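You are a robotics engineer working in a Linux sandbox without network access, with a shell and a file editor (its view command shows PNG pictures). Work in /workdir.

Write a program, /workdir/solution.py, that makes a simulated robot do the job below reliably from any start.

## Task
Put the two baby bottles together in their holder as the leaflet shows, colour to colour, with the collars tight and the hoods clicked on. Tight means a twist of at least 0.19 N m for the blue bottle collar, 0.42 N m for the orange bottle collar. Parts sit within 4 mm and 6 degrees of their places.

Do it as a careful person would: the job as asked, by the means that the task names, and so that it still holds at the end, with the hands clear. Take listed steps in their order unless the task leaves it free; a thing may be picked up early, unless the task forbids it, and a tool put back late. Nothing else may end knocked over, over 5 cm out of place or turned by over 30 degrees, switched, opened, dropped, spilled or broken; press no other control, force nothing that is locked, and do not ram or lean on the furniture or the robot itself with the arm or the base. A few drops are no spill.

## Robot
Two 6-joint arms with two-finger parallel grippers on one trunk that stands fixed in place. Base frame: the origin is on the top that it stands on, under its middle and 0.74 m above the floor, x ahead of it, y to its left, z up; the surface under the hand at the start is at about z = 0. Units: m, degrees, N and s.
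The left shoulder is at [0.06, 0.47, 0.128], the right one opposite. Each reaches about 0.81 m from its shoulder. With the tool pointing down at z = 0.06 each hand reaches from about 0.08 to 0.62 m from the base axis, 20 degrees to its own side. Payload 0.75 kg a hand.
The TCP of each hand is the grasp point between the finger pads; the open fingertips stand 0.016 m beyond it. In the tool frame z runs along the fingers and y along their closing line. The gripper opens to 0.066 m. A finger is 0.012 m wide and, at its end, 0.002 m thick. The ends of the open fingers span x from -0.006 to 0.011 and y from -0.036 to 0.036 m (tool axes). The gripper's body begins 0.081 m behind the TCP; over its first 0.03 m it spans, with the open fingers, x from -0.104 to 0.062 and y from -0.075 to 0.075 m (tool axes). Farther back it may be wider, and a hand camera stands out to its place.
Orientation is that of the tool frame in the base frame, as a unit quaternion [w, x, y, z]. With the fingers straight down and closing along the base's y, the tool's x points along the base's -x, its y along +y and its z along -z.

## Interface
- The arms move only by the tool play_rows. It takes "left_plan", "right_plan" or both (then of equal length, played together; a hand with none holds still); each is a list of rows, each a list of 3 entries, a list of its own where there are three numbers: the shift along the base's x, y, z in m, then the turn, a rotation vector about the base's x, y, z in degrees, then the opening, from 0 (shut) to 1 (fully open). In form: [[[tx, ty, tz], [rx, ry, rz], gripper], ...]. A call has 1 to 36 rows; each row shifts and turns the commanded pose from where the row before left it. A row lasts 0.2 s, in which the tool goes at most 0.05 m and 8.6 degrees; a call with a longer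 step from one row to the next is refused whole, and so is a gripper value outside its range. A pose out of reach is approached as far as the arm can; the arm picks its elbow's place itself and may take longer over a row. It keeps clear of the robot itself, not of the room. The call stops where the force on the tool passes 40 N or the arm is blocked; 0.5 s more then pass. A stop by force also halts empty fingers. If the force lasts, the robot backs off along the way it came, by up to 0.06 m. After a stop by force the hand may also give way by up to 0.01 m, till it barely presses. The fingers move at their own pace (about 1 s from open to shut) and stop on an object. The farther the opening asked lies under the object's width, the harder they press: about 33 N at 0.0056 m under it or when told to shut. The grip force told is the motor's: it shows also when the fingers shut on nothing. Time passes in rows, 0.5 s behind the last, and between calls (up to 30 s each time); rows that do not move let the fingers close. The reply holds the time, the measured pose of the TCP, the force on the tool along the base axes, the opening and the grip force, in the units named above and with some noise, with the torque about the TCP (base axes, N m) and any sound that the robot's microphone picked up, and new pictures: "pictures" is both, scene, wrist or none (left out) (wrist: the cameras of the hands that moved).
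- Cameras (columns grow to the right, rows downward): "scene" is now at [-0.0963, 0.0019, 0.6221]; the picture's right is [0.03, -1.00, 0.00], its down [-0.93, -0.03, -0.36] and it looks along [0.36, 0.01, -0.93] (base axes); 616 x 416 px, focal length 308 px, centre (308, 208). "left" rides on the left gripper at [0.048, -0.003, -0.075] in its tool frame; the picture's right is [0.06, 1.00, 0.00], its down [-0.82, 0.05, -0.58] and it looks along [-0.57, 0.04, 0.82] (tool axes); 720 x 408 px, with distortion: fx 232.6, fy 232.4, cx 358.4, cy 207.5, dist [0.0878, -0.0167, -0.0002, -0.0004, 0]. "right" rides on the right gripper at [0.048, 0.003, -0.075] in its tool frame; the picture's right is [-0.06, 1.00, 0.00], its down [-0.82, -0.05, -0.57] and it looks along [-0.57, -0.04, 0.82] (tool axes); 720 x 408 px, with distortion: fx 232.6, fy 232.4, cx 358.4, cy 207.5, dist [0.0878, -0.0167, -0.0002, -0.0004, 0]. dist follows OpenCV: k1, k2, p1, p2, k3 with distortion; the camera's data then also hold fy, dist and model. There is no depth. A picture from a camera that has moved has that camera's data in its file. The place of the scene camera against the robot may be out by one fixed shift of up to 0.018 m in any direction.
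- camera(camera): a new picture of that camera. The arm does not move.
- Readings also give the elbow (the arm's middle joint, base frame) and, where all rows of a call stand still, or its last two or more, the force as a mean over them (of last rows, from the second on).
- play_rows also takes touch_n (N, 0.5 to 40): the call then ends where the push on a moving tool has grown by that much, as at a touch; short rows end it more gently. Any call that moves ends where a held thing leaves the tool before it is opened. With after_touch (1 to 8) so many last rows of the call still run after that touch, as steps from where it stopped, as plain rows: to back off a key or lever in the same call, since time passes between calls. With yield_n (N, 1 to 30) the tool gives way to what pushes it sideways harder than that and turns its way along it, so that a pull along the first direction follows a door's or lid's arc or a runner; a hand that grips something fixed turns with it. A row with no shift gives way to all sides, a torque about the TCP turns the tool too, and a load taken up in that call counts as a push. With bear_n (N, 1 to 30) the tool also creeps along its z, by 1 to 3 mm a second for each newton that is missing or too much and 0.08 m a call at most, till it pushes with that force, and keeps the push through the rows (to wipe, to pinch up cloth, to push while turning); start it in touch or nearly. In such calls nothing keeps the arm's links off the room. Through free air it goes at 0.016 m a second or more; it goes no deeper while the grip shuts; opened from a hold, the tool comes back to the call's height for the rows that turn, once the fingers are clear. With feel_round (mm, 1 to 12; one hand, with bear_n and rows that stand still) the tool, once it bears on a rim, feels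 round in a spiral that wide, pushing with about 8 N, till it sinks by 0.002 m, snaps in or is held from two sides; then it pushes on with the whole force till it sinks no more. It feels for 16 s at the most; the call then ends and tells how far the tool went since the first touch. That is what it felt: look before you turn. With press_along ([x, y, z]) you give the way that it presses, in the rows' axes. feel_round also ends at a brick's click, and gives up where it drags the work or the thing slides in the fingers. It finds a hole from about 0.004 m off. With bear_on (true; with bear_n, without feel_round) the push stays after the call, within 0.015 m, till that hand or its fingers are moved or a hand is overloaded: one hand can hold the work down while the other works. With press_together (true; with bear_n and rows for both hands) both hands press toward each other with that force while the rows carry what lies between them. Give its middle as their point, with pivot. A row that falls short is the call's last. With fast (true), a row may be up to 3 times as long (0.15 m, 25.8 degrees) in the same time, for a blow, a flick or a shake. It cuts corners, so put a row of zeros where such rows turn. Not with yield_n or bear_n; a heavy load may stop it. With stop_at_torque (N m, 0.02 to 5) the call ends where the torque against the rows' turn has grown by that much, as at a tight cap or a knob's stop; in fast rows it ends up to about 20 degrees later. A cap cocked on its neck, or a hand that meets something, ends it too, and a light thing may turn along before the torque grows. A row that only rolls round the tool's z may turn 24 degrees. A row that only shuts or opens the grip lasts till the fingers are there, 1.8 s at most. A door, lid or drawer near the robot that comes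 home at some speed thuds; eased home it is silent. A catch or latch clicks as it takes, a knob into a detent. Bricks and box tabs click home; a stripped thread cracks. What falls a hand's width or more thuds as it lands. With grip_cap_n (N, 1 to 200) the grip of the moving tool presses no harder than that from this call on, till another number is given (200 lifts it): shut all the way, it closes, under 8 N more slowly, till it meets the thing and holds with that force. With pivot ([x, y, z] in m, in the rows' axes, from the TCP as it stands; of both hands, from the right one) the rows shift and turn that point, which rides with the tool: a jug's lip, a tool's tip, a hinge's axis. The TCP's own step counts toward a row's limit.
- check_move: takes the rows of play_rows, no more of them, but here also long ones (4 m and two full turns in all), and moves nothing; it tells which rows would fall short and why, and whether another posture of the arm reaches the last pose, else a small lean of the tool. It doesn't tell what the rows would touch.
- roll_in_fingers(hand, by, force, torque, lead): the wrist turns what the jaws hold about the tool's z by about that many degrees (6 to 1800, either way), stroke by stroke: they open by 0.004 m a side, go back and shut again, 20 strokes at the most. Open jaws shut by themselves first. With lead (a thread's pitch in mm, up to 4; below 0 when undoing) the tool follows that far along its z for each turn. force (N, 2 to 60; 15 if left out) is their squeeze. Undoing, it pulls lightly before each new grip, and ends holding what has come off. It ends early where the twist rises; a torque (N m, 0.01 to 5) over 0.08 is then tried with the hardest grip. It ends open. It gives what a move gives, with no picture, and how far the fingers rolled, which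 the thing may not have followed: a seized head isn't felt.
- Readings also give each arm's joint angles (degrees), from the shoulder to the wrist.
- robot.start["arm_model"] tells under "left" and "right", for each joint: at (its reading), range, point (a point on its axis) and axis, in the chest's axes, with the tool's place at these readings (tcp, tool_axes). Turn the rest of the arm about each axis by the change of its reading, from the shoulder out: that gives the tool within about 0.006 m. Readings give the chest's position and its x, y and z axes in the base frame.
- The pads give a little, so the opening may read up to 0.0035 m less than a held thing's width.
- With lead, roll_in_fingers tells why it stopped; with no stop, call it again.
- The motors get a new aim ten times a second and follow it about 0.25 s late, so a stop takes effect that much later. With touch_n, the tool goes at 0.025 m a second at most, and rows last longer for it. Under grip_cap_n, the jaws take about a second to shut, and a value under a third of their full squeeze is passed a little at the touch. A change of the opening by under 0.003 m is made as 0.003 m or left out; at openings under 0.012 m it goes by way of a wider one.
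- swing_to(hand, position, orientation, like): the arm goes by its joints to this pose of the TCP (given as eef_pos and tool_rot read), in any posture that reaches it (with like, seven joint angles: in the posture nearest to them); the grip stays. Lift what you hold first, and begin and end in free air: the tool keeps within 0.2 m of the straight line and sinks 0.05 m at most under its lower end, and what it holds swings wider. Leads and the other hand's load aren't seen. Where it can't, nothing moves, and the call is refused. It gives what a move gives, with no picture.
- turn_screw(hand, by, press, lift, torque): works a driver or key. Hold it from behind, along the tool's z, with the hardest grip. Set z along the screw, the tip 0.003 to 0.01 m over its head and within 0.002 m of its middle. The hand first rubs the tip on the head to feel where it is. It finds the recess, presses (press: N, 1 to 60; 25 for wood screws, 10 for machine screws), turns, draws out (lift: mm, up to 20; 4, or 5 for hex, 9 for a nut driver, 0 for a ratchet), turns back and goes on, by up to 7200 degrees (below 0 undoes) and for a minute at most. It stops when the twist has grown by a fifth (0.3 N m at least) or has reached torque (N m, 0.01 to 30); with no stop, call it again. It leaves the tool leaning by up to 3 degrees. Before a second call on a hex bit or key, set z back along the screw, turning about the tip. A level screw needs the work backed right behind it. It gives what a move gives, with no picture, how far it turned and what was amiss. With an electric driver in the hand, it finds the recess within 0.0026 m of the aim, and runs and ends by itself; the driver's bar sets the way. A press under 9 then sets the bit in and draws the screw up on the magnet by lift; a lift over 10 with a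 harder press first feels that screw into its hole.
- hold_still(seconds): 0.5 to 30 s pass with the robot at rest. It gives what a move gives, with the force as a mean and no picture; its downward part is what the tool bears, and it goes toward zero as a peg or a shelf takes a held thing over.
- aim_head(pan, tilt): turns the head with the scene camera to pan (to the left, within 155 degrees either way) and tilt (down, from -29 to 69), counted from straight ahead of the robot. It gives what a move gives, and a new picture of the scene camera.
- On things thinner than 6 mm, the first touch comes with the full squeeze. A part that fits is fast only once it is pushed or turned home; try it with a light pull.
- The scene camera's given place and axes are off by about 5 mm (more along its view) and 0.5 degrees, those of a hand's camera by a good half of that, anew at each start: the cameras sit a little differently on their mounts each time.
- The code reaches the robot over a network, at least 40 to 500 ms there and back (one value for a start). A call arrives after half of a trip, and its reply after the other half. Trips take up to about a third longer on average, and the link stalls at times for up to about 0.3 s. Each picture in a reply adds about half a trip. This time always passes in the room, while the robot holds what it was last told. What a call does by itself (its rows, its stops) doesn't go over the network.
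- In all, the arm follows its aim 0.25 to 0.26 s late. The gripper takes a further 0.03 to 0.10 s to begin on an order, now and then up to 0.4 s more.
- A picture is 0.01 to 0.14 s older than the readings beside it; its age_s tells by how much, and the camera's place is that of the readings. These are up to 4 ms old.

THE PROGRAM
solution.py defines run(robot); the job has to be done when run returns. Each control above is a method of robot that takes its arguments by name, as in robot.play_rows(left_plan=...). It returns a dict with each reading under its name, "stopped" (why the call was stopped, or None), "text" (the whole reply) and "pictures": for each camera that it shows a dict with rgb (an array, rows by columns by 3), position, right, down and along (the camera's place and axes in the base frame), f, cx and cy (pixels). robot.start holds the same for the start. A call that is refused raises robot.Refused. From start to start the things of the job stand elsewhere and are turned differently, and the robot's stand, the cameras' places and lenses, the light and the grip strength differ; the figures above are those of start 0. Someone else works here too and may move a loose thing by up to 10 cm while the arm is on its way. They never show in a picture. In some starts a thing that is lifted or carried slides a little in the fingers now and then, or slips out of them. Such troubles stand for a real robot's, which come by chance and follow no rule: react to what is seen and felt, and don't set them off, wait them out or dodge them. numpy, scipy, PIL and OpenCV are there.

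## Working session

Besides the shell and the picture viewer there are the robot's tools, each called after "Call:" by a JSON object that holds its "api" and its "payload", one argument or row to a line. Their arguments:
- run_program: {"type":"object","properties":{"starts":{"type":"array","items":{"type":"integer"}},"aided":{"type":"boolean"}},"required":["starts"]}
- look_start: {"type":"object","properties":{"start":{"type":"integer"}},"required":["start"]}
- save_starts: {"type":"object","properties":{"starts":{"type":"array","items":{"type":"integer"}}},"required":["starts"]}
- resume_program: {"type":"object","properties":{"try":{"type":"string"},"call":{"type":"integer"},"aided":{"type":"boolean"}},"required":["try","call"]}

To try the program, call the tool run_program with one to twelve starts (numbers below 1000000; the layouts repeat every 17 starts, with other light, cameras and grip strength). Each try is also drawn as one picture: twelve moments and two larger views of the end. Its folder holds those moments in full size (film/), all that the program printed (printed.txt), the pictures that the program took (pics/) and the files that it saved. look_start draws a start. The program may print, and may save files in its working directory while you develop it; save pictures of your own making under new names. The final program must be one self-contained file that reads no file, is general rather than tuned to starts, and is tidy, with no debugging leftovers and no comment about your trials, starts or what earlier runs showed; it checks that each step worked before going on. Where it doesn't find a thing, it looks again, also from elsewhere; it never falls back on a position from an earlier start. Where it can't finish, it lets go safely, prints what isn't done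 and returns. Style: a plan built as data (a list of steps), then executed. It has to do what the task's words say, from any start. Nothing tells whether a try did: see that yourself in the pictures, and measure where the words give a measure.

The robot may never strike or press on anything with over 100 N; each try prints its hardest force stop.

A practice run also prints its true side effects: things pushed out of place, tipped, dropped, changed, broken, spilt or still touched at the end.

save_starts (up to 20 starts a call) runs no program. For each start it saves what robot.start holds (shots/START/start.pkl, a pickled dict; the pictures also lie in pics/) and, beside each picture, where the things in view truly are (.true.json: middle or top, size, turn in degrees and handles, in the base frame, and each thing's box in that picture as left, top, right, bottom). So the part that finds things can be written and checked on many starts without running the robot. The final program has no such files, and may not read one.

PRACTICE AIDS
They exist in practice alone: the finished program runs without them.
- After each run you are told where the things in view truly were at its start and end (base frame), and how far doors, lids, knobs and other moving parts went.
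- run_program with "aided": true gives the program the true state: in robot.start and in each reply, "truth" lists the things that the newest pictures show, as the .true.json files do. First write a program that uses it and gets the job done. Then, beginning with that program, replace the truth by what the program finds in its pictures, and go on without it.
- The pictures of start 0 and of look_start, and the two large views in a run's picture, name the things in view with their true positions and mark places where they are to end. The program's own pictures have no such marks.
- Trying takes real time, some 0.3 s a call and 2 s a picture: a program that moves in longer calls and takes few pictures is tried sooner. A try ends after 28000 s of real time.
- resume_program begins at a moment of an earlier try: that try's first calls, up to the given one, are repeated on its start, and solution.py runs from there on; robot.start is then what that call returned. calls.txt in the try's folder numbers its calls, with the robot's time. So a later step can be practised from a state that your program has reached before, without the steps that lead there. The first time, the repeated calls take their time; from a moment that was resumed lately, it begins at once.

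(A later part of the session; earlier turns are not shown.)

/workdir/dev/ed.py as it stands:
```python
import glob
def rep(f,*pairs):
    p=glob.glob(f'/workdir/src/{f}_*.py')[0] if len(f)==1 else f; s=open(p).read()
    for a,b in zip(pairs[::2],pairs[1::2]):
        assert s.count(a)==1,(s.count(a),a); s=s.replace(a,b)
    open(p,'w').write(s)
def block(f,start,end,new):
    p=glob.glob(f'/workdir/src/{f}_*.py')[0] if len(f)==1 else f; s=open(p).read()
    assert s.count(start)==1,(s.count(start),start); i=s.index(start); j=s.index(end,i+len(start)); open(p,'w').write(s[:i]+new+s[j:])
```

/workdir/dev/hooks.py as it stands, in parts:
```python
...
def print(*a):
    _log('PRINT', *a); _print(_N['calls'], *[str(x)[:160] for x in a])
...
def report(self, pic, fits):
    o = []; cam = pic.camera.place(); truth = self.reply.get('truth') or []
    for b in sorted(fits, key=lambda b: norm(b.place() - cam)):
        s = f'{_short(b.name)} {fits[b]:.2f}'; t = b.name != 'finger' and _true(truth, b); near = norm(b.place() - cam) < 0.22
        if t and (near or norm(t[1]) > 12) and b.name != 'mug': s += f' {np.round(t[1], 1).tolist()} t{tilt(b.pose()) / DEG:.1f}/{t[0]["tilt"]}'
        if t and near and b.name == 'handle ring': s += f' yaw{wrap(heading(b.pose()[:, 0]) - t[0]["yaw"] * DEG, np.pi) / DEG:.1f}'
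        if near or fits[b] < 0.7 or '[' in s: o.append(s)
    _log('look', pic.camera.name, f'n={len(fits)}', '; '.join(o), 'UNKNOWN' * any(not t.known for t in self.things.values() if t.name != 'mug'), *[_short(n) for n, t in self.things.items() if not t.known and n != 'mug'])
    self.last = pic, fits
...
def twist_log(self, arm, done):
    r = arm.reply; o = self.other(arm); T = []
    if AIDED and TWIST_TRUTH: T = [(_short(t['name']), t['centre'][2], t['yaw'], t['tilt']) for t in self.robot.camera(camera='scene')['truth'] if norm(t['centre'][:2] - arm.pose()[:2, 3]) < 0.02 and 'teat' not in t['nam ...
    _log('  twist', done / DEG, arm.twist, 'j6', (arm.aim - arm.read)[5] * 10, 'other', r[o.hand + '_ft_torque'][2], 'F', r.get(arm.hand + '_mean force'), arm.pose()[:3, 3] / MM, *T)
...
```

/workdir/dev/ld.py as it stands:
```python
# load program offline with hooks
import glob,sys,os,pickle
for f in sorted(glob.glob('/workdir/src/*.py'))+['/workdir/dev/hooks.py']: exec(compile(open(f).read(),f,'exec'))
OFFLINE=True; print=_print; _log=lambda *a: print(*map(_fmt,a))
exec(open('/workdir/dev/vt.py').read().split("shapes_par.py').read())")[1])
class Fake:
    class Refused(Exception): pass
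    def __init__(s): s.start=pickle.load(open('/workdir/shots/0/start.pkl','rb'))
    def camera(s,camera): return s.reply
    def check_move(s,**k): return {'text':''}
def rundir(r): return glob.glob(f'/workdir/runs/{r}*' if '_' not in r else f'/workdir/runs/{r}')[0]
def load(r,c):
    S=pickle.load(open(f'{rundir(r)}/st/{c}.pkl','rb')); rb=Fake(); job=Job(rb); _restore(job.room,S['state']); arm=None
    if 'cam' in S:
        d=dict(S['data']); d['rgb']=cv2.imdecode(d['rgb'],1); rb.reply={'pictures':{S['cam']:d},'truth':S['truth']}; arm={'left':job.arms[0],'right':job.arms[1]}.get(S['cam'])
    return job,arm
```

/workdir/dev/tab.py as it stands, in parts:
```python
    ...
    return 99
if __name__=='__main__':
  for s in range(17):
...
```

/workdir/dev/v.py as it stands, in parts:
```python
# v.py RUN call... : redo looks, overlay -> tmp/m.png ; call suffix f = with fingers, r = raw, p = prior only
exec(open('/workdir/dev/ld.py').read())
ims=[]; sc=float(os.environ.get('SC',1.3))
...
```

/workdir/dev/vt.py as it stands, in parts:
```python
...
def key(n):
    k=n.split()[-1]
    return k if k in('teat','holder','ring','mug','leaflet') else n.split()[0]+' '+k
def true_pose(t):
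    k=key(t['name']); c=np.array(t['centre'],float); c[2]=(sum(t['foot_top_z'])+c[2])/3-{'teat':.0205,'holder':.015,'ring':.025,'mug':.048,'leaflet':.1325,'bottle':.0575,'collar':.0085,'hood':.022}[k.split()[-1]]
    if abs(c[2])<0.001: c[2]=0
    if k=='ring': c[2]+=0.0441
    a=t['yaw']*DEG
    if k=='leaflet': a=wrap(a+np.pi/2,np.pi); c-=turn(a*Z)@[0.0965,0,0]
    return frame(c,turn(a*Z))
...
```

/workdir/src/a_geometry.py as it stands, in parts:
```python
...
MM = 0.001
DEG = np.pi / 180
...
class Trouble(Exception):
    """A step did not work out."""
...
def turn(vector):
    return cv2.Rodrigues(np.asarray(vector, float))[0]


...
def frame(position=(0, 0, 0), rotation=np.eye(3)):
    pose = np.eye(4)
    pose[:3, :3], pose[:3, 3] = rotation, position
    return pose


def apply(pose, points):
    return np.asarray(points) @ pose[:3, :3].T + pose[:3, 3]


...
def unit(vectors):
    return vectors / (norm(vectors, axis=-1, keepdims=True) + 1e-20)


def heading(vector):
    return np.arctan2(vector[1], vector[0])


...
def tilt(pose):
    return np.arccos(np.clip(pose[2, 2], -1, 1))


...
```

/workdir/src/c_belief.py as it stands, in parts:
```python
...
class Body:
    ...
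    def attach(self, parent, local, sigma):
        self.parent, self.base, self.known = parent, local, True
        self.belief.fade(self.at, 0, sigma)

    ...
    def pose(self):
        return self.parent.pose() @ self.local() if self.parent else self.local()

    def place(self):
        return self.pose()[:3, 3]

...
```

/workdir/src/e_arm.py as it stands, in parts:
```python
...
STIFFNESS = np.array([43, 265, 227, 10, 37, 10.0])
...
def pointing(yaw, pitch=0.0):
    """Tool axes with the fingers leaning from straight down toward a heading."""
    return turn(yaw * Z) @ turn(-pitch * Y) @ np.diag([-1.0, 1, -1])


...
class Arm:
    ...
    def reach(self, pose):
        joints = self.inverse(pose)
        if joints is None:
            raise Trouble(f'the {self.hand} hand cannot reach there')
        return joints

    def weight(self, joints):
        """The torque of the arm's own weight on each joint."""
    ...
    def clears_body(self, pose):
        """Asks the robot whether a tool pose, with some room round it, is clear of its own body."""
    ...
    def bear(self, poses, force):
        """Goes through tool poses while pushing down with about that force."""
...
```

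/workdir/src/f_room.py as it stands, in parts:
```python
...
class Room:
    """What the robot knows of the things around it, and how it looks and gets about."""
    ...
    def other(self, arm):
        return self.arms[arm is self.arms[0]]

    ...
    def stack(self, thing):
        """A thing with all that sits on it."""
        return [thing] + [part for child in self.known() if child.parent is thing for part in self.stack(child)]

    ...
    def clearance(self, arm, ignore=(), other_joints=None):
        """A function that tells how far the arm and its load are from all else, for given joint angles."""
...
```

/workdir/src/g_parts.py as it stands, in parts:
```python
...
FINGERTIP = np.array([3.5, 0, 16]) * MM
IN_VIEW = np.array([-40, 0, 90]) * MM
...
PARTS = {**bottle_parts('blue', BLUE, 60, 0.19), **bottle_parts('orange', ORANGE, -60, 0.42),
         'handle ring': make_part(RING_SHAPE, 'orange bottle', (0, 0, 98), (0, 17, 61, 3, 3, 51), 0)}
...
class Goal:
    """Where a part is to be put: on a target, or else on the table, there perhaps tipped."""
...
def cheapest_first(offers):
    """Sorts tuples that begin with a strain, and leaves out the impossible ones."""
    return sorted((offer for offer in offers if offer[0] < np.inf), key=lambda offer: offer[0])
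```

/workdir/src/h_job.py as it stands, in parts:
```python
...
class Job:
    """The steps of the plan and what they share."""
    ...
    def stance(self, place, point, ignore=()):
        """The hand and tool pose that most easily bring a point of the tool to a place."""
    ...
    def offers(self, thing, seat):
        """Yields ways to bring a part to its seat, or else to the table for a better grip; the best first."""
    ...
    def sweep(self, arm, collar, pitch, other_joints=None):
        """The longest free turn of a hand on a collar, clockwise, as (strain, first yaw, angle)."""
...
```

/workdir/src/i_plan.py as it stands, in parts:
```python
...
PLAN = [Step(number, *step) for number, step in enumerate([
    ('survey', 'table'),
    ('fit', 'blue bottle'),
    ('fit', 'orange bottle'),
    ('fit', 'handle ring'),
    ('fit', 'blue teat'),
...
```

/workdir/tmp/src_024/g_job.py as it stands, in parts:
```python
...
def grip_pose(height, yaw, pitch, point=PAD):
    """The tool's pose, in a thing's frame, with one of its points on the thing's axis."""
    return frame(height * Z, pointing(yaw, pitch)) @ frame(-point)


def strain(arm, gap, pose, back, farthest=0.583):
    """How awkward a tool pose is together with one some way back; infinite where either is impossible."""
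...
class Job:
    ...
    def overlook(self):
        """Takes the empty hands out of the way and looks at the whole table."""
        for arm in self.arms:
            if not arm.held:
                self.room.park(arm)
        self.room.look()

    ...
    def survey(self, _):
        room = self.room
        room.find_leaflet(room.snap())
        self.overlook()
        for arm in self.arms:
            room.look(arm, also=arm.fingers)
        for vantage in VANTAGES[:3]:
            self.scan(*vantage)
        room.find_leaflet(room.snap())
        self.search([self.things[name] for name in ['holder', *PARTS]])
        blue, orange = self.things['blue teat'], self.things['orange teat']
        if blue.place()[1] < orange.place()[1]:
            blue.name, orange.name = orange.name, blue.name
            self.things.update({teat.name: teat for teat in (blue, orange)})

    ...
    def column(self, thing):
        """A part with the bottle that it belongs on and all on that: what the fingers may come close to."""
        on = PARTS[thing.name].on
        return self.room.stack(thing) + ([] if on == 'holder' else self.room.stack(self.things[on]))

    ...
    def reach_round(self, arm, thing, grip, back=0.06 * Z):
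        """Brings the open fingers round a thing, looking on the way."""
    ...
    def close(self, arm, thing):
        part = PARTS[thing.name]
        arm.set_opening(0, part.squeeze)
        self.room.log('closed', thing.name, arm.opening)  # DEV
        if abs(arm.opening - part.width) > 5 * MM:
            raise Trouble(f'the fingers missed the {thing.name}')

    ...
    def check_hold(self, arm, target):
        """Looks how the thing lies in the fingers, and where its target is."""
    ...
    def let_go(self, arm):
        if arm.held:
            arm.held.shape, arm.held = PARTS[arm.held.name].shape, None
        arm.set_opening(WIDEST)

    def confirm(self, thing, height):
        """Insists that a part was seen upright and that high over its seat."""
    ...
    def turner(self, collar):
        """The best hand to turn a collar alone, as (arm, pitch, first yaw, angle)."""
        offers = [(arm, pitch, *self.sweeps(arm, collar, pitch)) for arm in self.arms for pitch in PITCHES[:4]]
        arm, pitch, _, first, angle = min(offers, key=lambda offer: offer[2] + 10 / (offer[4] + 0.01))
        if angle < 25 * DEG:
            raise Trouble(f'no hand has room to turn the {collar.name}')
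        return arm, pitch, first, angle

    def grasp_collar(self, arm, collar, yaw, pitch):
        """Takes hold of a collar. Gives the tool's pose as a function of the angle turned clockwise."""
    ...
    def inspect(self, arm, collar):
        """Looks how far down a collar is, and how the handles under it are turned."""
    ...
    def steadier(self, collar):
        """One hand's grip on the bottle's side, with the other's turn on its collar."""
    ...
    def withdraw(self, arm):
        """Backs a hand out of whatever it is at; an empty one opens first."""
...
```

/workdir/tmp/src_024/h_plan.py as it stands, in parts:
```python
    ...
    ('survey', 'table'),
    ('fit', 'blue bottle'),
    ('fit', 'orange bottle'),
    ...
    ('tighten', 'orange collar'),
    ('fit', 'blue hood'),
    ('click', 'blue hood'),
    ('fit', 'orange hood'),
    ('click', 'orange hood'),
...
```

```bash
cd /workdir && cat > dev/feas.py <<'EOF'
# feasibility of choose / turner / steadier / stance on all layouts
exec(open('/workdir/dev/ld.py').read())
import json,time
Room.log=lambda s,*a: None
def layout(n):
    rb=Fake(); rb.start=pickle.load(open(f'/workdir/shots/{n}/start.pkl','rb')); job=Job(rb)
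    T={}
    for f in glob.glob(f'/workdir/shots/{n}/pics/000_*.true.json'):
        for t in json.load(open(f))['things']: T[(t['name'],tuple(t['centre']))]=t
    teats=sorted([t for t in T.values() if 'teat' in t['name']],key=lambda t:-t['centre'][1])
    for t in T.values():
        k=key(t['name']); k={'ring':'handle ring'}.get(k,k)
        if k=='teat': k=['blue teat','orange teat'][teats.index(t)]
        b=job.room.leaflet if k=='leaflet' else job.things[k]; P=true_pose(t)
        if k=='holder' and P[1,0]<0: P=P@frame(rotation=turn(np.pi*Z))
        b.attach(None,P,np.zeros(6))
    for a in job.arms:
        a.read=a.reach(frame(a.shoulder + [0.24, -0.04 * a.side, 0.14], pointing(-10 * DEG * a.side))); a.load=a.weight(a.read); a.aim=a.read
    job.room.park=lambda a:None
    return job
if __name__=='__main__':
  for n in map(int,sys.argv[1:]):
    job=layout(n); print('== layout',n,'holder',job.things['holder'].place()[:2]/MM,round(heading(job.things['holder'].pose()[:,0])/DEG),'missing',[k for k,t in job.things.items() if not t.known])
    for step in PLAN:
        t0=time.time(); thing=job.things.get(step.name); o=''
        try:
            if step.action=='fit':
                part=PARTS[step.name]; seat=Goal(job.things[part.on], part.seat + part.rest * Z, 0, part.entry - part.rest, part.clear - part.rest)
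                if thing.known:
                    r=next(job.offers(thing,seat),None)
                    o='NONE' if r is None else f'{r[0]:.1f} {r[1].hand} pitch {180-tilt(r[2])/DEG:.0f}'+('' if r[3] is seat else f' RELAY {r[3].place}')
                    if r and r[0]<1.5: o=''
                thing.attach(seat.target,frame(part.seat),np.zeros(6))
            elif step.action=='screw':
                a,p,f,an=job.turner(thing); o=f'{a.hand} pitch {p/DEG:.0f} angle {an/DEG:.0f}'
            elif step.action=='tighten':
                h,g,b,p,f,an=job.steadier(thing); o=f'helper {h.hand} pitch {180-tilt(g)/DEG:.0f} lean {p/DEG:.0f} angle {an/DEG:.0f}'
            elif step.action=='click':
                a,P=job.stance(apply(thing.pose(),0.044*Z),FINGERTIP,job.column(thing)); o=f'{a.hand} pitch {180-tilt(P)/DEG:.0f}'
            elif step.action=='review':
                for k in ('blue hood', 'orange hood', 'handle ring','blue bottle','holder'):
                    th=job.things[k]; a,P=job.stance(apply(th.pose(), th.shape.coloured.mean(0)), IN_VIEW + 0.04 * Z * (len(job.room.stack(th)) > 1)); o+=f' {a.hand[0]}{180-tilt(P)/DEG:.0f}'
        except Trouble as e: o+=f' TROUBLE {e}'
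        if o: print('  ',step.action,step.name,o,f'({time.time()-t0:.1f}s)')
EOF
export OMP_NUM_THREADS=1 OPENBLAS_NUM_THREADS=1; (python3 dev/feas.py 0 1 2 3 4 5 6 7 8 > tmp/f1.txt 2>&1 &  python3 dev/feas.py 9 10 11 12 13 14 15 16 > tmp/f2.txt 2>&1; wait); cat tmp/f1.txt tmp/f2.txt
```

```text
== layout 0 holder [133. -49.] 89 missing []
   screw blue collar left pitch 0 angle 310 (0.2s)
   fit orange collar 1.8 left pitch 30 (0.1s)
   screw orange collar right pitch 0 angle 310 (0.1s)
   tighten blue collar helper left pitch 75 lean 10 angle 95 (3.6s)
   tighten orange collar helper right pitch 75 lean 20 angle 100 (1.2s)
   click blue hood left pitch 0 (0.1s)
   click orange hood right pitch 0 (0.1s)
   review work  l0 r0 r0 l0 r10 (0.4s)
== layout 1 holder [188. -98.] 91 missing []
   screw blue collar right pitch 0 angle 310 (0.2s)
   screw orange collar right pitch 0 angle 310 (0.1s)
   tighten blue collar helper left pitch 75 lean 10 angle 85 (4.7s)
   tighten orange collar helper right pitch 75 lean 35 angle 70 (0.8s)
   click blue hood right pitch 0 (0.1s)
   click orange hood right pitch 0 (0.1s)
   review work  r0 r0 r0 r0 r10 (0.4s)
== layout 2 holder [158.  47.] 99 missing ['mug']
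   fit blue collar 1.7 right pitch 30 (0.1s)
   screw blue collar left pitch 0 angle 310 (0.1s)
   screw orange collar right pitch 0 angle 310 (0.2s)
   tighten blue collar helper left pitch 65 lean 20 angle 80 (3.9s)
   tighten orange collar helper right pitch 75 lean 10 angle 100 (1.6s)
   click blue hood left pitch 0 (0.1s)
   click orange hood right pitch 0 (0.1s)
   review work  l0 r0 r0 l0 r10 (0.5s)
== layout 3 holder [175. -29.] 102 missing ['mug']
   screw blue collar left pitch 0 angle 310 (0.2s)
   screw orange collar right pitch 0 angle 310 (0.2s)
   tighten blue collar helper left pitch 65 lean 20 angle 75 (4.4s)
   tighten orange collar helper right pitch 75 lean 20 angle 100 (1.3s)
   click blue hood left pitch 0 (0.1s)
   click orange hood right pitch 0 (0.1s)
   review work  l0 r0 r0 l0 r10 (0.5s)
== layout 4 holder [185. 138.] 94 missing []
   fit blue collar 2.1 right pitch 0 RELAY [ 0.3  -0.02] (2.0s)
   screw blue collar left pitch 0 angle 310 (0.1s)
   screw orange collar left pitch 0 angle 310 (0.2s)
   tighten blue collar helper left pitch 65 lean 42 angle 30 (1.7s)
   tighten orange collar helper right pitch 75 lean 10 angle 95 (1.6s)
   click blue hood left pitch 0 (0.1s)
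   click orange hood left pitch 0 (0.1s)
   review work  l0 l0 l0 l0 l10 (0.4s)
== layout 5 holder [174. -12.] 95 missing ['mug']
   screw blue collar left pitch 0 angle 310 (0.2s)
   screw orange collar right pitch 0 angle 310 (0.2s)
   tighten blue collar helper left pitch 75 lean 10 angle 85 (4.7s)
   tighten orange collar helper right pitch 75 lean 20 angle 100 (1.5s)
   click blue hood left pitch 0 (0.1s)
   click orange hood right pitch 0 (0.1s)
   review work  l0 r0 r0 l0 r10 (0.5s)
== layout 6 holder [193.  80.] 72 missing ['mug']
   fit blue collar 2.7 right pitch 30 (0.1s)
   screw blue collar left pitch 0 angle 310 (0.1s)
   screw orange collar left pitch 0 angle 310 (0.2s)
   tighten blue collar helper left pitch 65 lean 35 angle 70 (3.4s)
   tighten orange collar helper right pitch 75 lean 10 angle 80 (1.5s)
   click blue hood left pitch 0 (0.1s)
   click orange hood left pitch 0 (0.1s)
   review work  l0 l0 l0 l0 l10 (0.4s)
== layout 7 holder [164.  94.] 81 missing ['mug']
   fit blue collar 1.6 left pitch 30 (0.2s)
   screw blue collar left pitch 0 angle 310 (0.1s)
   screw orange collar left pitch 0 angle 310 (0.2s)
   tighten blue collar helper left pitch 65 lean 35 angle 60 (3.2s)
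   tighten orange collar helper right pitch 75 lean 10 angle 90 (1.6s)
   click blue hood left pitch 0 (0.1s)
   click orange hood left pitch 0 (0.1s)
   review work  l0 l0 l0 l0 l10 (0.4s)
== layout 8 holder [244.  60.] 89 missing []
   fit blue collar 2.3 right pitch 30 (0.1s)
   screw blue collar left pitch 0 angle 310 (0.1s)
   screw orange collar left pitch 0 angle 310 (0.2s)
   tighten blue collar helper left pitch 65 lean 28 angle 45 (2.9s)
   tighten orange collar helper right pitch 75 lean 10 angle 90 (1.6s)
   click blue hood left pitch 0 (0.1s)
   click orange hood right pitch 10 (0.1s)
   review work  l0 r10 r0 l0 l10 (0.4s)
== layout 9 holder [286. 189.] 75 missing []
   fit handle ring 2.2 right pitch 0 RELAY [0.16 0.  ] (0.4s)
   fit orange teat 2.9 right pitch 30 (0.1s)
   screw blue collar left pitch 0 angle 310 (0.1s)
   screw orange collar left pitch 0 angle 310 (0.1s)
   tighten blue collar  TROUBLE no hand can steady the blue bottle (1.0s)
   tighten orange collar helper right pitch 75 lean 10 angle 65 (1.2s)
   click blue hood left pitch 0 (0.1s)
   fit orange hood 2.0 right pitch 0 RELAY [0.18 0.  ] (2.1s)
   click orange hood left pitch 0 (0.1s)
   review work  l0 l0 l0 l0 l10 (0.4s)
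== layout 10 holder [207.  62.] 119 missing []
   fit blue collar 2.5 right pitch 20 (0.1s)
   screw blue collar left pitch 0 angle 310 (0.1s)
   screw orange collar left pitch 0 angle 310 (0.2s)
   tighten blue collar helper left pitch 65 lean 28 angle 75 (3.5s)
   tighten orange collar helper right pitch 75 lean 10 angle 100 (1.4s)
   click blue hood left pitch 0 (0.1s)
   click orange hood right pitch 10 (0.1s)
   review work  l0 r10 r0 l0 r10 (0.4s)
== layout 11 holder [178. 141.] 103 missing []
   fit blue collar 2.1 right pitch 0 RELAY [ 0.1  -0.08] (2.0s)
   screw blue collar left pitch 0 angle 310 (0.1s)
   screw orange collar left pitch 0 angle 310 (0.2s)
   tighten blue collar helper left pitch 65 lean 42 angle 35 (1.7s)
   tighten orange collar helper right pitch 75 lean 10 angle 100 (1.5s)
   click blue hood left pitch 0 (0.1s)
   click orange hood left pitch 0 (0.1s)
   review work  l0 l0 l0 l0 r20 (0.4s)
== layout 12 holder [243.  25.] 110 missing ['mug']
   screw blue collar left pitch 0 angle 310 (0.2s)
   screw orange collar right pitch 0 angle 310 (0.2s)
   tighten blue collar helper left pitch 65 lean 20 angle 65 (4.0s)
   tighten orange collar helper right pitch 75 lean 10 angle 100 (1.5s)
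   click blue hood left pitch 0 (0.1s)
   click orange hood right pitch 10 (0.1s)
   review work  l0 r0 r0 l0 r10 (0.4s)
== layout 13 holder [188. 126.] 79 missing []
   screw blue collar left pitch 0 angle 310 (0.1s)
   screw orange collar left pitch 0 angle 310 (0.2s)
   tighten blue collar helper left pitch 65 lean 42 angle 50 (1.8s)
   tighten orange collar helper right pitch 75 lean 10 angle 85 (1.5s)
   click blue hood left pitch 0 (0.1s)
   click orange hood left pitch 0 (0.1s)
   review work  l0 l0 l0 l0 l10 (0.4s)
== layout 14 holder [172.  -1.] 81 missing ['mug']
   screw blue collar left pitch 0 angle 310 (0.2s)
   screw orange collar right pitch 0 angle 310 (0.2s)
   tighten blue collar helper left pitch 65 lean 20 angle 75 (5.3s)
   tighten orange collar helper right pitch 75 lean 10 angle 90 (1.5s)
   click blue hood left pitch 0 (0.1s)
   click orange hood right pitch 0 (0.1s)
   review work  l0 r0 r0 l0 l10 (0.5s)
== layout 15 holder [203. -32.] 89 missing ['mug']
   screw blue collar left pitch 0 angle 310 (0.2s)
   screw orange collar right pitch 0 angle 310 (0.2s)
   tighten blue collar helper left pitch 75 lean 10 angle 75 (4.8s)
   tighten orange collar helper right pitch 75 lean 20 angle 100 (1.3s)
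   click blue hood left pitch 0 (0.1s)
   click orange hood right pitch 0 (0.1s)
   review work  l0 r0 r0 l0 r10 (0.5s)
== layout 16 holder [250.  58.] 58 missing []
   fit blue collar 2.3 right pitch 30 (0.1s)
   screw blue collar left pitch 0 angle 310 (0.1s)
   screw orange collar left pitch 0 angle 310 (0.2s)
   tighten blue collar helper left pitch 65 lean 35 angle 60 (2.6s)
   tighten orange collar helper right pitch 75 lean 10 angle 60 (1.5s)
   click blue hood left pitch 0 (0.1s)
   click orange hood right pitch 10 (0.1s)
   review work  l0 r10 r0 l0 l10 (0.4s)
```

```bash
cd /workdir && grep -n "STEP" runs/024_start2/log.txt | cut -c1-120; grep -A200 "STEP.*tighten blue" runs/024_start2/log.txt | grep twist | head -40 | cut -c1-220;  grep -A200 "STEP.*tighten blue" runs/024_start4/log.txt | grep twist | head -30 | cut -c1-220
```

```text
1:0 STEP survey table pics 0 t 0 cpu 0.3709
21:23 STEP fit blue bottle pics 11 t 49.8 cpu 6.402
41:51 STEP fit orange bottle pics 17 t 120.2 cpu 8.686
62:78 STEP fit handle ring pics 23 t 127.8 cpu 10.8
69:88 STEP fit handle ring pics 25 t 200.8 cpu 11.73
90:117 STEP fit blue teat pics 31 t 200.8 cpu 13.72
108:141 STEP fit orange teat pics 37 t 325.3 cpu 15.51
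126:165 STEP fit blue collar pics 43 t 332.9 cpu 17.74
146:196 STEP screw blue collar pics 49 t 332.9 cpu 19.5
186:269 STEP tighten blue collar pics 55 t 607.6 cpu 22.21
208:307 STEP fit orange collar pics 58 t 657.8 cpu 23.58
228:339 STEP screw orange collar pics 64 t 727.8 cpu 26.02
258:392 STEP align handle ring pics 73 t 738 cpu 31.52
270:406 STEP tighten orange collar pics 78 t 738 cpu 34.29
397:652 STEP fit blue hood pics 94 t 1196 cpu 41.99
420:685 STEP fit blue hood pics 101 t 1284 cpu 45.98
439:711 STEP click blue hood pics 107 t 1343 cpu 48.75
453:726 STEP fit orange hood pics 109 t 1367 cpu 49.65
479:756 STEP click orange hood pics 116 t 1375 cpu 53.2
492:770 STEP review work pics 118 t 1375 cpu 54.85
279   twist 5 0.13 j6 -0.2813 other 0 F [0.79, -4.05, 29.42] [151.6, 106.9, 129.4] ('bbbott', 0.063, 63.0, 0) ('bbcoll', 0.118, 141.0, 0)
281   twist 10 0.17 j6 -0.2851 other 0 F [-0.1, -2.73, 28.52] [151.6, 107.0, 129.2] ('bbbott', 0.063, 61.0, 0) ('bbcoll', 0.118, 136.0, 0)
283   twist 15 0.17 j6 -0.3132 other 0 F [-0.84, 1.28, 26.59] [151.5, 107.3, 129.1] ('bbbott', 0.063, 58.0, 0) ('bbcoll', 0.118, 131.0, 0)
285   twist 20 0.2 j6 -0.3251 other 0.04 F [-0.26, 0.58, 27.25] [151.5, 107.3, 128.9] ('bbbott', 0.063, 55.0, 0) ('bbcoll', 0.118, 126.0, 0)
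287   twist 25 0.18 j6 -0.3279 other -0.01 F [-0.81, 1.5, 26.49] [151.5, 107.5, 128.8] ('bbbott', 0.063, 52.0, 0) ('bbcoll', 0.118, 122.0, 0)
289   twist 30 0.18 j6 -0.3171 other 0.01 F [-0.6, 0.12, 26.02] [151.3, 107.4, 128.0] ('bbbott', 0.063, 49.0, 0) ('bbcoll', 0.118, 118.0, 0)
291   twist 35 0.14 j6 -0.3289 other 0.02 F [1.53, -6.16, 31.48] [151.1, 107.0, 127.6] ('bbbott', 0.063, 46.0, 0) ('bbcoll', 0.118, 114.0, 0)
293   twist 40 0.17 j6 -0.3606 other 0.03 F [-0.41, 0.62, 26.96] [151.0, 107.0, 127.5] ('bbbott', 0.063, 43.0, 0) ('bbcoll', 0.118, 110.0, 0)
295   twist 45 0.2 j6 -0.3963 other 0.03 F [0.82, -4.32, 29.78] [150.8, 107.0, 127.5] ('bbbott', 0.063, 39.0, 0) ('bbcoll', 0.118, 105.0, 0)
297   twist 50 0.19 j6 -0.4088 other -0.02 F [1.14, -6.13, 31.77] [150.9, 106.8, 127.2] ('bbbott', 0.063, 35.0, 0) ('bbcoll', 0.118, 100.0, 0)
299   twist 55 0.25 j6 -0.4282 other 0.02 F [1.05, -4.79, 30.47] [150.9, 106.9, 127.1] ('bbbott', 0.063, 30.0, 0) ('bbcoll', 0.118, 96.0, 0)
301   twist 60 0.26 j6 -0.4276 other 0.02 F [0.92, -4.55, 30.14] [150.9, 107.1, 127.1] ('bbbott', 0.063, 25.0, 0) ('bbcoll', 0.118, 91.0, 0)
303   twist 65 0.27 j6 -0.4365 other -0.04 F [-0.04, 0.1, 28.8] [150.6, 107.2, 127.1] ('bbbott', 0.063, 20.0, 0) ('bbcoll', 0.118, 86.0, 0)
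358   twist 80 0.1 j6 0.0521 other -0.04 F [0.74, 1.27, 16.35] [164.8, -13.7, 136.8] ('obbott', 0.063, -14.0, 0) ('ohring', 0.084, -28.0, 0) ('obcoll', 0.125, -59.0, 0)
360   twist 160 0.1 j6 0.0261 other -0.03 F [1.19, 1.73, 16.85] [166.2, -12.9, 136.0] ('obbott', 0.063, -15.0, 0) ('ohring', 0.084, -29.0, 0) ('obcoll', 0.124, -139.0, 0)
362   twist 240 0.06 j6 0.07064 other -0.02 F [1.02, 2.8, 17.31] [167.1, -14.5, 135.0] ('obbott', 0.063, -17.0, 0) ('ohring', 0.084, -31.0, 0) ('obcoll', 0.124, 141.0, 0)
364   twist 310 0.08 j6 0.06917 other -0.02 F [1.33, 5.09, 18.02] [165.7, -16.5, 134.2] ('obbott', 0.063, -18.0, 0) ('ohring', 0.084, -32.0, 0) ('obcoll', 0.123, 71.0, 0)
377   twist 27 0.11 j6 0.06059 other 0.01 F [-0.21, -0.18, 15.4] [164.4, -15.8, 134.2] ('obbott', 0.063, -19.0, 0) ('ohring', 0.084, -33.0, 0) ('obcoll', 0.122, 44.0, 0)
379   twist 54 0.06 j6 0.05569 other 0.03 F [-1.02, -3.93, 15.29] [164.3, -15.2, 133.9] ('obbott', 0.063, -19.0, 0) ('ohring', 0.084, -33.0, 0) ('obcoll', 0.122, 17.0, 0)
381   twist 81 0.07 j6 0.06697 other 0.01 F [-1.07, -4.59, 15.1] [164.5, -14.0, 133.7] ('obbott', 0.063, -20.0, 0) ('ohring', 0.084, -34.0, 0) ('obcoll', 0.122, -10.0, 0)
383   twist 108 0.1 j6 0.03028 other 0.02 F [-1.58, -5.87, 15.15] [164.8, -13.5, 133.4] ('obbott', 0.063, -21.0, 0) ('ohring', 0.084, -35.0, 0) ('obcoll', 0.122, -37.0, 0)
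385   twist 135 0.1 j6 0.06755 other -0.01 F [-1.28, -4.41, 16.2] [165.2, -13.0, 133.0] ('obbott', 0.063, -22.0, 0) ('ohring', 0.084, -36.0, 0) ('obcoll', 0.121, -64.0, 0)
387   twist 162 0.15 j6 0.0806 other -0.02 F [0.37, 1.04, 18.28] [165.8, -12.8, 132.7] ('obbott', 0.063, -23.0, 0) ('ohring', 0.084, -36.0, 0) ('obcoll', 0.121, -91.0, 0)
433   twist 3 0.05 j6 -0.09602 other -0.01 F [1.17, -5.25, 4.6] [165.1, -12.8, 133.5] ('obbott', 0.065, -68.0, 0) ('ohring', 0.086, -82.0, 0) ('obcoll', 0.123, -138.0, 0)
435   twist 6 0.04 j6 -0.151 other -0.15 F [1.95, -8.0, 5.82] [165.8, -12.9, 132.7] ('obbott', 0.064, -68.0, 0) ('ohring', 0.085, -82.0, 0) ('obcoll', 0.122, -141.0, 0)
437   twist 9 0.02 j6 -0.127 other -0.08 F [2.7, -13.02, 8.95] [165.9, -13.0, 132.4] ('obbott', 0.064, -68.0, 1) ('ohring', 0.085, -82.0, 1) ('obcoll', 0.121, -144.0, 1)
439   twist 12 0.03 j6 -0.1229 other -0.07 F [2.8, -12.84, 8.13] [166.2, -13.1, 132.3] ('obbott', 0.064, -68.0, 0) ('ohring', 0.085, -82.0, 0) ('obcoll', 0.121, -147.0, 0)
441   twist 15 0.04 j6 -0.101 other -0.03 F [2.74, -11.94, 9.18] [166.3, -13.3, 132.2] ('obbott', 0.064, -68.0, 0) ('ohring', 0.085, -82.0, 0) ('obcoll', 0.121, -150.0, 0)
443   twist 18 0.03 j6 -0.09972 other -0.09 F [2.98, -12.87, 8.84] [166.1, -13.1, 132.2] ('obbott', 0.064, -68.0, 0) ('ohring', 0.085, -82.0, 0) ('obcoll', 0.121, -153.0, 0)
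445   twist 21 0.06 j6 -0.1156 other -0.07 F [1.32, -7.41, 5.45] [166.0, -13.0, 132.3] ('obbott', 0.064, -68.0, 0) ('ohring', 0.085, -82.0, 0) ('obcoll', 0.121, -156.0, 0)
447   twist 24 0.05 j6 -0.09378 other -0.04 F [0.86, -3.24, 4.79] [165.9, -13.1, 132.2] ('obbott', 0.064, -68.0, 0) ('ohring', 0.085, -82.0, 0) ('obcoll', 0.121, -159.0, 0)
449   twist 27 0.07 j6 -0.07604 other -0.05 F [0.59, -4.89, 5.72] [165.9, -13.0, 132.2] ('obbott', 0.064, -68.0, 0) ('ohring', 0.085, -82.0, 0) ('obcoll', 0.121, -162.0, 0)
451   twist 30 0.05 j6 -0.1116 other -0.04 F [-0.46, 0.71, 2.35] [165.7, -12.9, 132.2] ('obbott', 0.064, -68.0, 1) ('ohring', 0.085, -82.0, 1) ('obcoll', 0.121, -165.0, 1)
453   twist 33 -0.01 j6 -0.0722 other -0.07 F [2.4, -11.03, 8.28] [166.1, -12.9, 132.1] ('obbott', 0.064, -68.0, 0) ('ohring', 0.085, -82.0, 0) ('obcoll', 0.121, -168.0, 0)
455   twist 36 0.08 j6 -0.1102 other -0.05 F [-0.66, 1.44, 1.88] [165.8, -12.8, 132.0] ('obbott', 0.064, -68.0, 1) ('ohring', 0.085, -82.0, 1) ('obcoll', 0.121, -171.0, 1)
457   twist 39 0.08 j6 -0.06904 other 0 F [0.11, -1.77, 2.36] [165.6, -12.8, 132.1] ('obbott', 0.064, -68.0, 1) ('ohring', 0.085, -82.0, 1) ('obcoll', 0.121, -175.0, 1)
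459   twist 42 0.04 j6 -0.09717 other -0.03 F [-1.59, 3.74, 1.17] [165.4, -12.6, 132.1] ('obbott', 0.064, -68.0, 1) ('ohring', 0.085, -82.0, 1) ('obcoll', 0.121, -178.0, 1)
461   twist 45 0.1 j6 -0.1079 other -0.04 F [-2.57, 5.37, 0.16] [165.0, -12.2, 132.1] ('obbott', 0.064, -68.0, 1) ('ohring', 0.085, -82.0, 1) ('obcoll', 0.121, 180.0, 1)
463   twist 48 0.09 j6 -0.1236 other 0.08 F [-2.76, 6.25, 0.55] [164.8, -11.9, 132.2] ('obbott', 0.064, -68.0, 1) ('ohring', 0.085, -82.0, 1) ('obcoll', 0.121, 177.0, 1)
465   twist 51 0.09 j6 -0.1054 other 0.06 F [-4.31, 10.3, 0.0] [164.7, -11.8, 132.1] ('obbott', 0.064, -68.0, 1) ('ohring', 0.085, -82.0, 1) ('obcoll', 0.121, 173.0, 1)
289   twist 5 0.18 j6 -0.2511 other 0.01 F [3.66, -9.36, 30.31] [177.8, 197.9, 130.7] ('bbbott', 0.063, 148.0, 0) ('bbcoll', 0.118, 41.0, 0)
291   twist 10 0.25 j6 -0.3406 other 0.02 F [0.88, -3.33, 26.51] [177.7, 198.0, 130.7] ('bbbott', 0.063, 145.0, 0) ('bbcoll', 0.118, 37.0, 0)
293   twist 15 0.27 j6 -0.3546 other -0.01 F [-0.13, 0.38, 25.14] [177.5, 198.1, 130.7] ('bbbott', 0.063, 142.0, 0) ('bbcoll', 0.118, 32.0, 0)
338   twist 80 0.11 j6 -0.1181 other 0.02 F [2.71, -6.81, 19.09] [186.2, 80.0, 137.8] ('obbott', 0.063, -156.0, 0) ('ohring', 0.084, -87.0, 0) ('obcoll', 0.125, -138.0, 0)
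340   twist 160 0.08 j6 -0.09306 other -0.01 F [-1.63, 6.09, 14.79] [185.5, 79.3, 137.0] ('obbott', 0.063, -158.0, 0) ('ohring', 0.084, -89.0, 0) ('obcoll', 0.124, 142.0, 0)
342   twist 240 0.06 j6 -0.09985 other -0.01 F [0.11, 0.47, 16.27] [184.9, 80.0, 136.1] ('obbott', 0.063, -160.0, 0) ('ohring', 0.084, -90.0, 0) ('obcoll', 0.123, 62.0, 0)
344   twist 310 0.08 j6 -0.1092 other -0.01 F [2.03, -4.12, 17.97] [184.7, 80.8, 135.5] ('obbott', 0.063, -161.0, 0) ('ohring', 0.084, -92.0, 0) ('obcoll', 0.123, -8.0, 0)
358   twist 27 0.07 j6 -0.1205 other -0.01 F [2.37, -6.73, 19.69] [184.5, 80.1, 135.9] ('obbott', 0.063, -162.0, 0) ('ohring', 0.084, -93.0, 0) ('obcoll', 0.122, -34.0, 0)
360   twist 54 0.03 j6 -0.09258 other -0.01 F [0.77, -0.13, 16.35] [185.0, 80.0, 135.6] ('obbott', 0.063, -163.0, 0) ('ohring', 0.084, -93.0, 0) ('obcoll', 0.122, -61.0, 0)
362   twist 81 0.06 j6 -0.08078 other 0.01 F [1.33, -3.8, 17.66] [185.0, 79.9, 135.3] ('obbott', 0.063, -163.0, 0) ('ohring', 0.084, -94.0, 0) ('obcoll', 0.122, -88.0, 0)
364   twist 108 0.01 j6 -0.07463 other 0.03 F [0.02, 0.34, 17.97] [185.0, 79.8, 135.0] ('obbott', 0.063, -164.0, 0) ('ohring', 0.084, -95.0, 0) ('obcoll', 0.122, -115.0, 0)
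366   twist 135 0.04 j6 -0.03288 other 0.01 F [-0.66, 2.0, 15.67] [185.1, 79.6, 134.7] ('obbott', 0.063, -165.0, 0) ('ohring', 0.084, -95.0, 0) ('obcoll', 0.121, -143.0, 0)
368   twist 162 0.07 j6 -0.1142 other 0.02 F [-1.89, 6.77, 15.37] [184.9, 79.2, 134.3] ('obbott', 0.063, -165.0, 0) ('ohring', 0.084, -96.0, 0) ('obcoll', 0.121, -169.0, 0)
370   twist 189 0.09 j6 -0.08279 other 0 F [-0.44, 1.59, 17.61] [184.7, 79.4, 134.2] ('obbott', 0.063, -166.0, 0) ('ohring', 0.084, -97.0, 0) ('obcoll', 0.121, 164.0, 0)
372   twist 216 0.07 j6 -0.1434 other 0.01 F [1.86, -4.41, 17.98] [184.4, 79.7, 133.9] ('obbott', 0.063, -167.0, 0) ('ohring', 0.084, -98.0, 0) ('obcoll', 0.12, 137.0, 0)
374   twist 243 0.04 j6 -0.06139 other -0.02 F [0.6, -1.46, 16.53] [184.0, 79.7, 133.8] ('obbott', 0.063, -168.0, 0) ('ohring', 0.084, -98.0, 0) ('obcoll', 0.12, 110.0, 0)
376   twist 270 0.09 j6 -0.1416 other 0.01 F [2.17, -6.76, 20.99] [184.0, 79.5, 133.5] ('obbott', 0.063, -169.0, 0) ('ohring', 0.084, -99.0, 0) ('obcoll', 0.12, 83.0, 0)
378   twist 297 0.11 j6 -0.1705 other 0 F [0.94, -0.79, 16.98] [183.9, 79.5, 133.2] ('obbott', 0.063, -169.0, 0) ('ohring', 0.084, -100.0, 0) ('obcoll', 0.12, 56.0, 0)
380   twist 310 0.08 j6 -0.1806 other 0.02 F [2.38, -6.05, 20.68] [183.9, 79.5, 133.1] ('obbott', 0.063, -170.0, 0) ('ohring', 0.084, -101.0, 0) ('obcoll', 0.119, 43.0, 0)
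391   twist 27 0.1 j6 -0.1252 other 0.02 F [2.44, -6.52, 18.73] [184.3, 79.5, 130.5] ('obbott', 0.063, -171.0, 0) ('ohring', 0.084, -102.0, 0) ('obcoll', 0.119, 16.0, 0)
393   twist 54 0.05 j6 -0.05549 other -0.02 F [-0.1, 0.93, 15.92] [184.6, 79.3, 130.0] ('obbott', 0.063, -172.0, 0) ('ohring', 0.084, -103.0, 0) ('obcoll', 0.119, -11.0, 0)
395   twist 81 0.07 j6 -0.08605 other -0.04 F [-0.42, 0.2, 16.43] [184.5, 79.0, 129.8] ('obbott', 0.063, -173.0, 0) ('ohring', 0.084, -103.0, 0) ('obcoll', 0.119, -38.0, 0)
397   twist 108 0.06 j6 -0.1323 other 0.01 F [-0.88, 2.2, 14.93] [184.5, 78.9, 129.5] ('obbott', 0.063, -174.0, 0) ('ohring', 0.084, -105.0, 0) ('obcoll', 0.118, -64.0, 0)
399   twist 135 0.21 j6 -0.2034 other -0.01 F [-1.03, 1.8, 15.35] [184.3, 78.6, 129.6] ('obbott', 0.063, 167.0, 0) ('ohring', 0.084, -123.0, 0) ('obcoll', 0.118, -91.0, 0)
446   twist 3 0.35 j6 -0.3758 other -0.24 F [1.34, -5.57, 7.51] [183.8, 79.3, 131.7] ('obbott', 0.064, -157.0, 1) ('ohring', 0.085, -87.0, 1) ('obcoll', 0.119, -55.0, 1)
448   twist 6 0.56 j6 -0.5039 other -0.39 F [1.21, -7.28, 9.1] [184.1, 79.6, 131.7] ('obbott', 0.064, -157.0, 1) ('ohring', 0.085, -88.0, 1) ('obcoll', 0.119, -57.0, 1)
450   twist 9 0.64 j6 -0.5864 other -0.71 F [1.47, -7.53, 10.41] [184.7, 79.6, 131.7] ('obbott', 0.064, -157.0, 1) ('ohring', 0.085, -88.0, 1) ('obcoll', 0.119, -60.0, 1)
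```

```bash
cd /workdir && grep -n -A32 "def tighten" tmp/src_024/g_job.py; grep -n -A26 "def twist\|def stroke" tmp/src_024/g_job.py | head -80
```

```text
438:    def tighten(self, name):
439-        """Tightens a collar against pressure alone where that will do, else against the other hand."""
440-        collar, part, felt = self.things[name], PARTS[name], 0
441-        enough = 1.4 * part.twist
442-        if enough < 0.3:
443-            arm, pitch, first, angle = self.turner(collar)
444-            self.room.park(self.room.other(arm))
445-            by = min(angle, 70 * DEG)
446-            tool = self.grasp_collar(arm, collar, first - (angle - by) / 2, pitch)
447-            felt = self.twist(arm, tool, by, 5 * DEG, 28, enough)
448-            self.withdraw(arm)
449-        if felt < enough:
450-            self.overlook()
451-            helper, grip, back, pitch, first, angle = self.steadier(collar)
452-            arm, by = self.room.other(helper), min(angle, 60 * DEG)
453-            self.reach_round(helper, collar.parent, grip, back)
454-            self.close(helper, collar.parent)
455-            for _ in range(5):
456-                tool = self.grasp_collar(arm, collar, first - (angle - by) / 2, pitch)
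457-                felt = self.twist(arm, tool, by, 3 * DEG, 5, enough)
458-                self.let_go(arm)
459-                if felt >= enough:
460-                    break
461-            self.withdraw(arm)
462-            self.withdraw(helper)
463-        self.inspect(arm, collar)
464-        self.confirm(collar, 0)
465-        if felt < enough:
466-            raise Trouble(f'the {name} does not come tight')
467-
468-    # pressing
469-
470-    def click(self, name):
365:    def twist(self, arm, tool, angle, step, press, enough):
366-        """Turns a grasped collar bit by bit till the twist is enough. Gives the most that it felt."""
367-        felt, done = [0.0], 0.0
368-
369-        def level(angle):
370-            return shifted(tool(angle), (arm.pose() - tool(0))[2, 3] * Z)
371-
372-        arm.bear([level(0)] * 3, np.linspace(0, press, 4)[1:])
373-        while done < angle - DEG and felt[-1] < enough:
374-            angles = np.linspace(done, min(done + step, angle), int(step / (7 * DEG)) + 2)[1:]
375-            arm.bear([level(a) for a in angles], press)
376-            felt, done = felt + [arm.twist], angles[-1]
377-            self.room.twist_log(arm, done)  # DEV
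378-        arm.bear([level(done - felt[-1] / STIFFNESS[5])] * 3, np.linspace(press, 0, 3))
379-        return max(felt)
380-
381-    def screw(self, name):
382-        """Runs a collar down its thread; pressing on it keeps the bottle from turning along."""
383-        collar, part = self.things[name], PARTS[name]
384-        self.overlook()
385-        arm, pitch, first, angle = self.turner(collar)
386-        self.room.log('turner', arm.hand, pitch / DEG, first / DEG, angle / DEG)  # DEV
387-        for _ in range(int(1100 * DEG / angle) + 1):
388-            tool = self.grasp_collar(arm, collar, first, pitch)
389-            to_go = (collar.local()[2, 3] - part.seat[2]) / (4 * MM) * 2 * np.pi
390-            felt = self.twist(arm, tool, angle, (80 if to_go > angle + 2 else 27) * DEG, 18, 0.13)
391-            collar.base = shifted(collar.base, np.clip((arm.pose() - tool(0))[2, 3], -4 * MM, 0) * Z)
```

```bash
cd /workdir && cat > tmp/e.py <<'EOF'
exec(open('/workdir/dev/ed.py').read())
block('h','    def steadier(self, collar):','    # pressing','''    def steadier(self, collar):
        """One hand's grip on the bottle's side and its way back, with the other hand's pitch and turn on the collar."""
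        bottle, offers = collar.parent, []
        for arm in self.arms:
            gap = self.room.clearance(arm, [bottle])
            for yaw, pitch in itertools.product(np.radians(np.arange(-180, 180, 10)), np.radians([65, 75])):
                grip = grip_pose(0.054 * Z, yaw, pitch)
                pose = bottle.pose() @ grip
                back = 0.02 * Z - 0.045 * unit(pose[:3, 2] * [1, 1, 0])
                cost = strain(arm, gap, pose, back)
                for lean in np.radians([0, 10, 20, 28, 35, 42, 50]) if cost < np.inf else []:
                    more, first, angle = self.sweep(self.room.other(arm), collar, lean, arm.reach(pose))
                    if angle > 12 * DEG:
                        offers.append((cost + more + 1 / angle, arm, grip, back, lean, first, angle))
        for offer in cheapest_first(offers):
            self.room.log('steadier', offer[0], offer[1].hand, heading(offer[2][:, 2]) / DEG, 180 - tilt(offer[2]) / DEG, np.degrees(offer[4:]))  # DEV
            if offer[1].clears_body(bottle.pose() @ offer[2]):
                return offer[1:]
        return None

    def twist(self, arm, tool, angle, enough, press):
        """Turns a grasped collar bit by bit till the twist is enough or grows no more. Gives the twist reached."""
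        felt, done = [0.0] * 8, 0.0
        arm.bear([tool(0)] * 3, [press / 3, press / 1.5, press])
        while done < angle and np.mean(felt[-3:]) < enough:
            if min(felt[-8:]) > enough - 0.2 and sum(felt[-4:]) < sum(felt[-8:-4]):
                break
            done += (5 if felt[-1] < enough - 0.2 else 2.5 if felt[-1] < enough else 0.3) * DEG
            arm.bear([tool(done)], press)
            felt.append(arm.twist)
            self.room.twist_log(arm, done)  # DEV
        arm.bear([tool(done - felt[-1] / STIFFNESS[5] * share) for share in (0.4, 0.8, 0.8)], [press, press / 2, 0])
        self.let_go(arm)
        return np.convolve(felt, np.ones(3) / 3).max()

    def tighten(self, name):
        """Tightens a collar while the other hand holds the bottle or, where it cannot, while pressing hard."""
        collar, needed = self.things[name], PARTS[name].twist
        self.overlook()
        if help_offered := self.steadier(collar):
            helper, grip, back, pitch, first, angle = help_offered
            arm, by, press = self.room.other(helper), min(angle, 40 * DEG), 4
            self.reach_round(helper, collar.parent, grip, back)
            self.close(helper, collar.parent)
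        else:
            arm, pitch, first, angle = self.turner(collar)
            by, press = min(angle, 60 * DEG), 32
        for _ in range(round(120 * DEG / by)):
            tool = self.grasp_collar(arm, collar, first - (angle - by) / 2, pitch)
            felt = self.twist(arm, tool, by, needed + 0.25, press)
            if felt > needed + 0.15:
                break
        self.withdraw(arm)
        self.withdraw(self.room.other(arm))
        self.inspect(arm, collar)
        self.confirm(collar, fastened=True)
        if felt < needed + 0.07:
            raise Trouble(f'the {name} took only {felt:.2f} N m')

''')
EOF
python3 tmp/e.py
export OMP_NUM_THREADS=1 OPENBLAS_NUM_THREADS=1
cat > tmp/t.py <<'EOF'
exec(open('/workdir/dev/ld.py').read())
for r,c in [('024_start3',457),('024_start3',461),('024_start3',535),('024_start3',538)]:
    job,arm=load(r,c); print('==',r,c,arm.held.name,arm.opening); t0=time.time()
    try: print(job.check_hold(arm))
    except Trouble as e: print(e)
    print(time.time()-t0)
EOF
python3 tmp/t.py; grep -n "STEP\|PRINT" runs/021_start0/log.txt | head -20; ls runs/021_start0/st
```

```text
== 024_start3 457 blue hood 0.0464
    guess blue hood round 0.3 0.40 t0.2 /1 [1.4, 0.2, 0.1]
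    guess blue hood squashed 0.3 0.77 t0.5 /1 [1.4, 1.1, 0.6]
    guess blue hood round 2 0.52 t1.2 /1 [1.9, -1.0, -1.2]
    guess blue hood squashed 2 0.77 t0.8 /1 [1.4, 1.2, 0.6]
    guess blue hood round 8 0.58 t2.1 /1 [2.0, -1.4, -1.7]
    guess blue hood squashed 8 0.79 t2.6 /1 [1.3, 0.9, 0.5]
look left n=5 bhood 0.86 [1.4, 1.1, 0.6] t0.5/1; bcoll 0.93 [1.8, -0.5, 0.1] t0.9/0 
False
2.124382257461548
== 024_start3 461 blue hood 0.0493
    guess blue hood round 0.3 0.78 t0.4 /1 [0.8, 1.8, 0.0]
    guess blue hood squashed 0.3 0.77 t0.4 /1 [0.9, 1.7, -0.0]
    guess blue hood round 2 0.78 t1.3 /1 [0.8, 1.7, 0.1]
    guess blue hood squashed 2 0.78 t1.1 /1 [0.9, 1.7, 0.1]
    guess blue hood round 8 0.85 t8.3 /1 [0.8, 1.7, 0.5]
    guess blue hood squashed 8 0.86 t7.3 /1 [0.8, 1.4, 0.2]
look left n=5 bhood 0.91 [0.8, 1.4, 0.2] t7.3/1; bcoll 0.72 [1.6, -0.7, 0.2] t0.9/0; oteat 1.00 [0.8, 0.4, -0.3] t1.3/0; ocoll 1.00 [1.3, 1.3, 0.8] t1.2/0 
True
2.128587245941162
== 024_start3 535 orange hood 0.0462
    guess orange hood round 0.3 0.45 t1.1 /1 [1.3, 0.3, -0.3]
    guess orange hood squashed 0.3 0.88 t1.2 /1 [1.0, -0.3, 0.1]
look right n=8 ohood 0.96 [1.0, -0.3, 0.2] t1.2/1; ocoll 1.00 [1.6, 1.1, 0.6] t0.8/0; hring 1.00 [1.2, 0.4, -0.4] t0.3/0 yaw0.2; bhood 0.79 [1.6, 0.6, 0.2] t0.4/0 
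False
1.2934482097625732
== 024_start3 538 orange hood 0.0491
    guess orange hood round 0.3 0.76 t0.8 /1 [0.6, 0.4, 0.0]
    guess orange hood squashed 0.3 0.77 t0.8 /1 [0.7, 0.4, 0.0]
    guess orange hood round 2 0.76 t0.4 /1 [0.5, 0.2, 0.2]
    guess orange hood squashed 2 0.78 t0.4 /1 [0.6, 0.3, 0.2]
    guess orange hood round 8 0.78 t0.4 /1 [0.5, 0.2, 0.3]
    guess orange hood squashed 8 0.79 t0.4 /1 [0.6, 0.3, 0.2]
look right n=8 ohood 0.84 [0.7, 0.4, 0.0] t0.8/1; hring 0.99 [1.1, 0.5, -0.6] t0.3/0 yaw0.2; bhood 1.00 [1.6, 0.6, 0.3] t0.4/0; bcoll 0.94 [1.5, 0.6, 0.1] t0.6/0 
False
2.44757080078125
1:0 STEP survey table pics 0 t 0 cpu 0.3927
21:29 STEP fit blue bottle pics 11 t 74.3 cpu 8.028
42:61 STEP fit orange bottle pics 17 t 154.9 cpu 10.81
54:75 PRINT fit orange bottle: stopped in row 6 (right hand): the held thing left the tool; the commanded pose is now the measured one
55:81 PRINT Not done: fit the orange bottle, fit the handle ring, fit the blue teat, fit the orange teat, fit the blue collar, screw the blue collar, tighten the blue collar, fit the orange collar, screw the orange collar, align the handle ring, tighten the orange collar, fit the blue hood, click the blue hood, fit the orange hood, click the orange hood, review the work
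56:81 PRINT pics 20 real 194 cpu 12
1.pkl
10.pkl
12.pkl
14.pkl
16.pkl
18.pkl
21.pkl
26.pkl
29.pkl
30.pkl
34.pkl
37.pkl
43.pkl
46.pkl
61.pkl
64.pkl
67.pkl
70.pkl
8.pkl
9.pkl
step0.pkl
step29.pkl
step61.pkl
```

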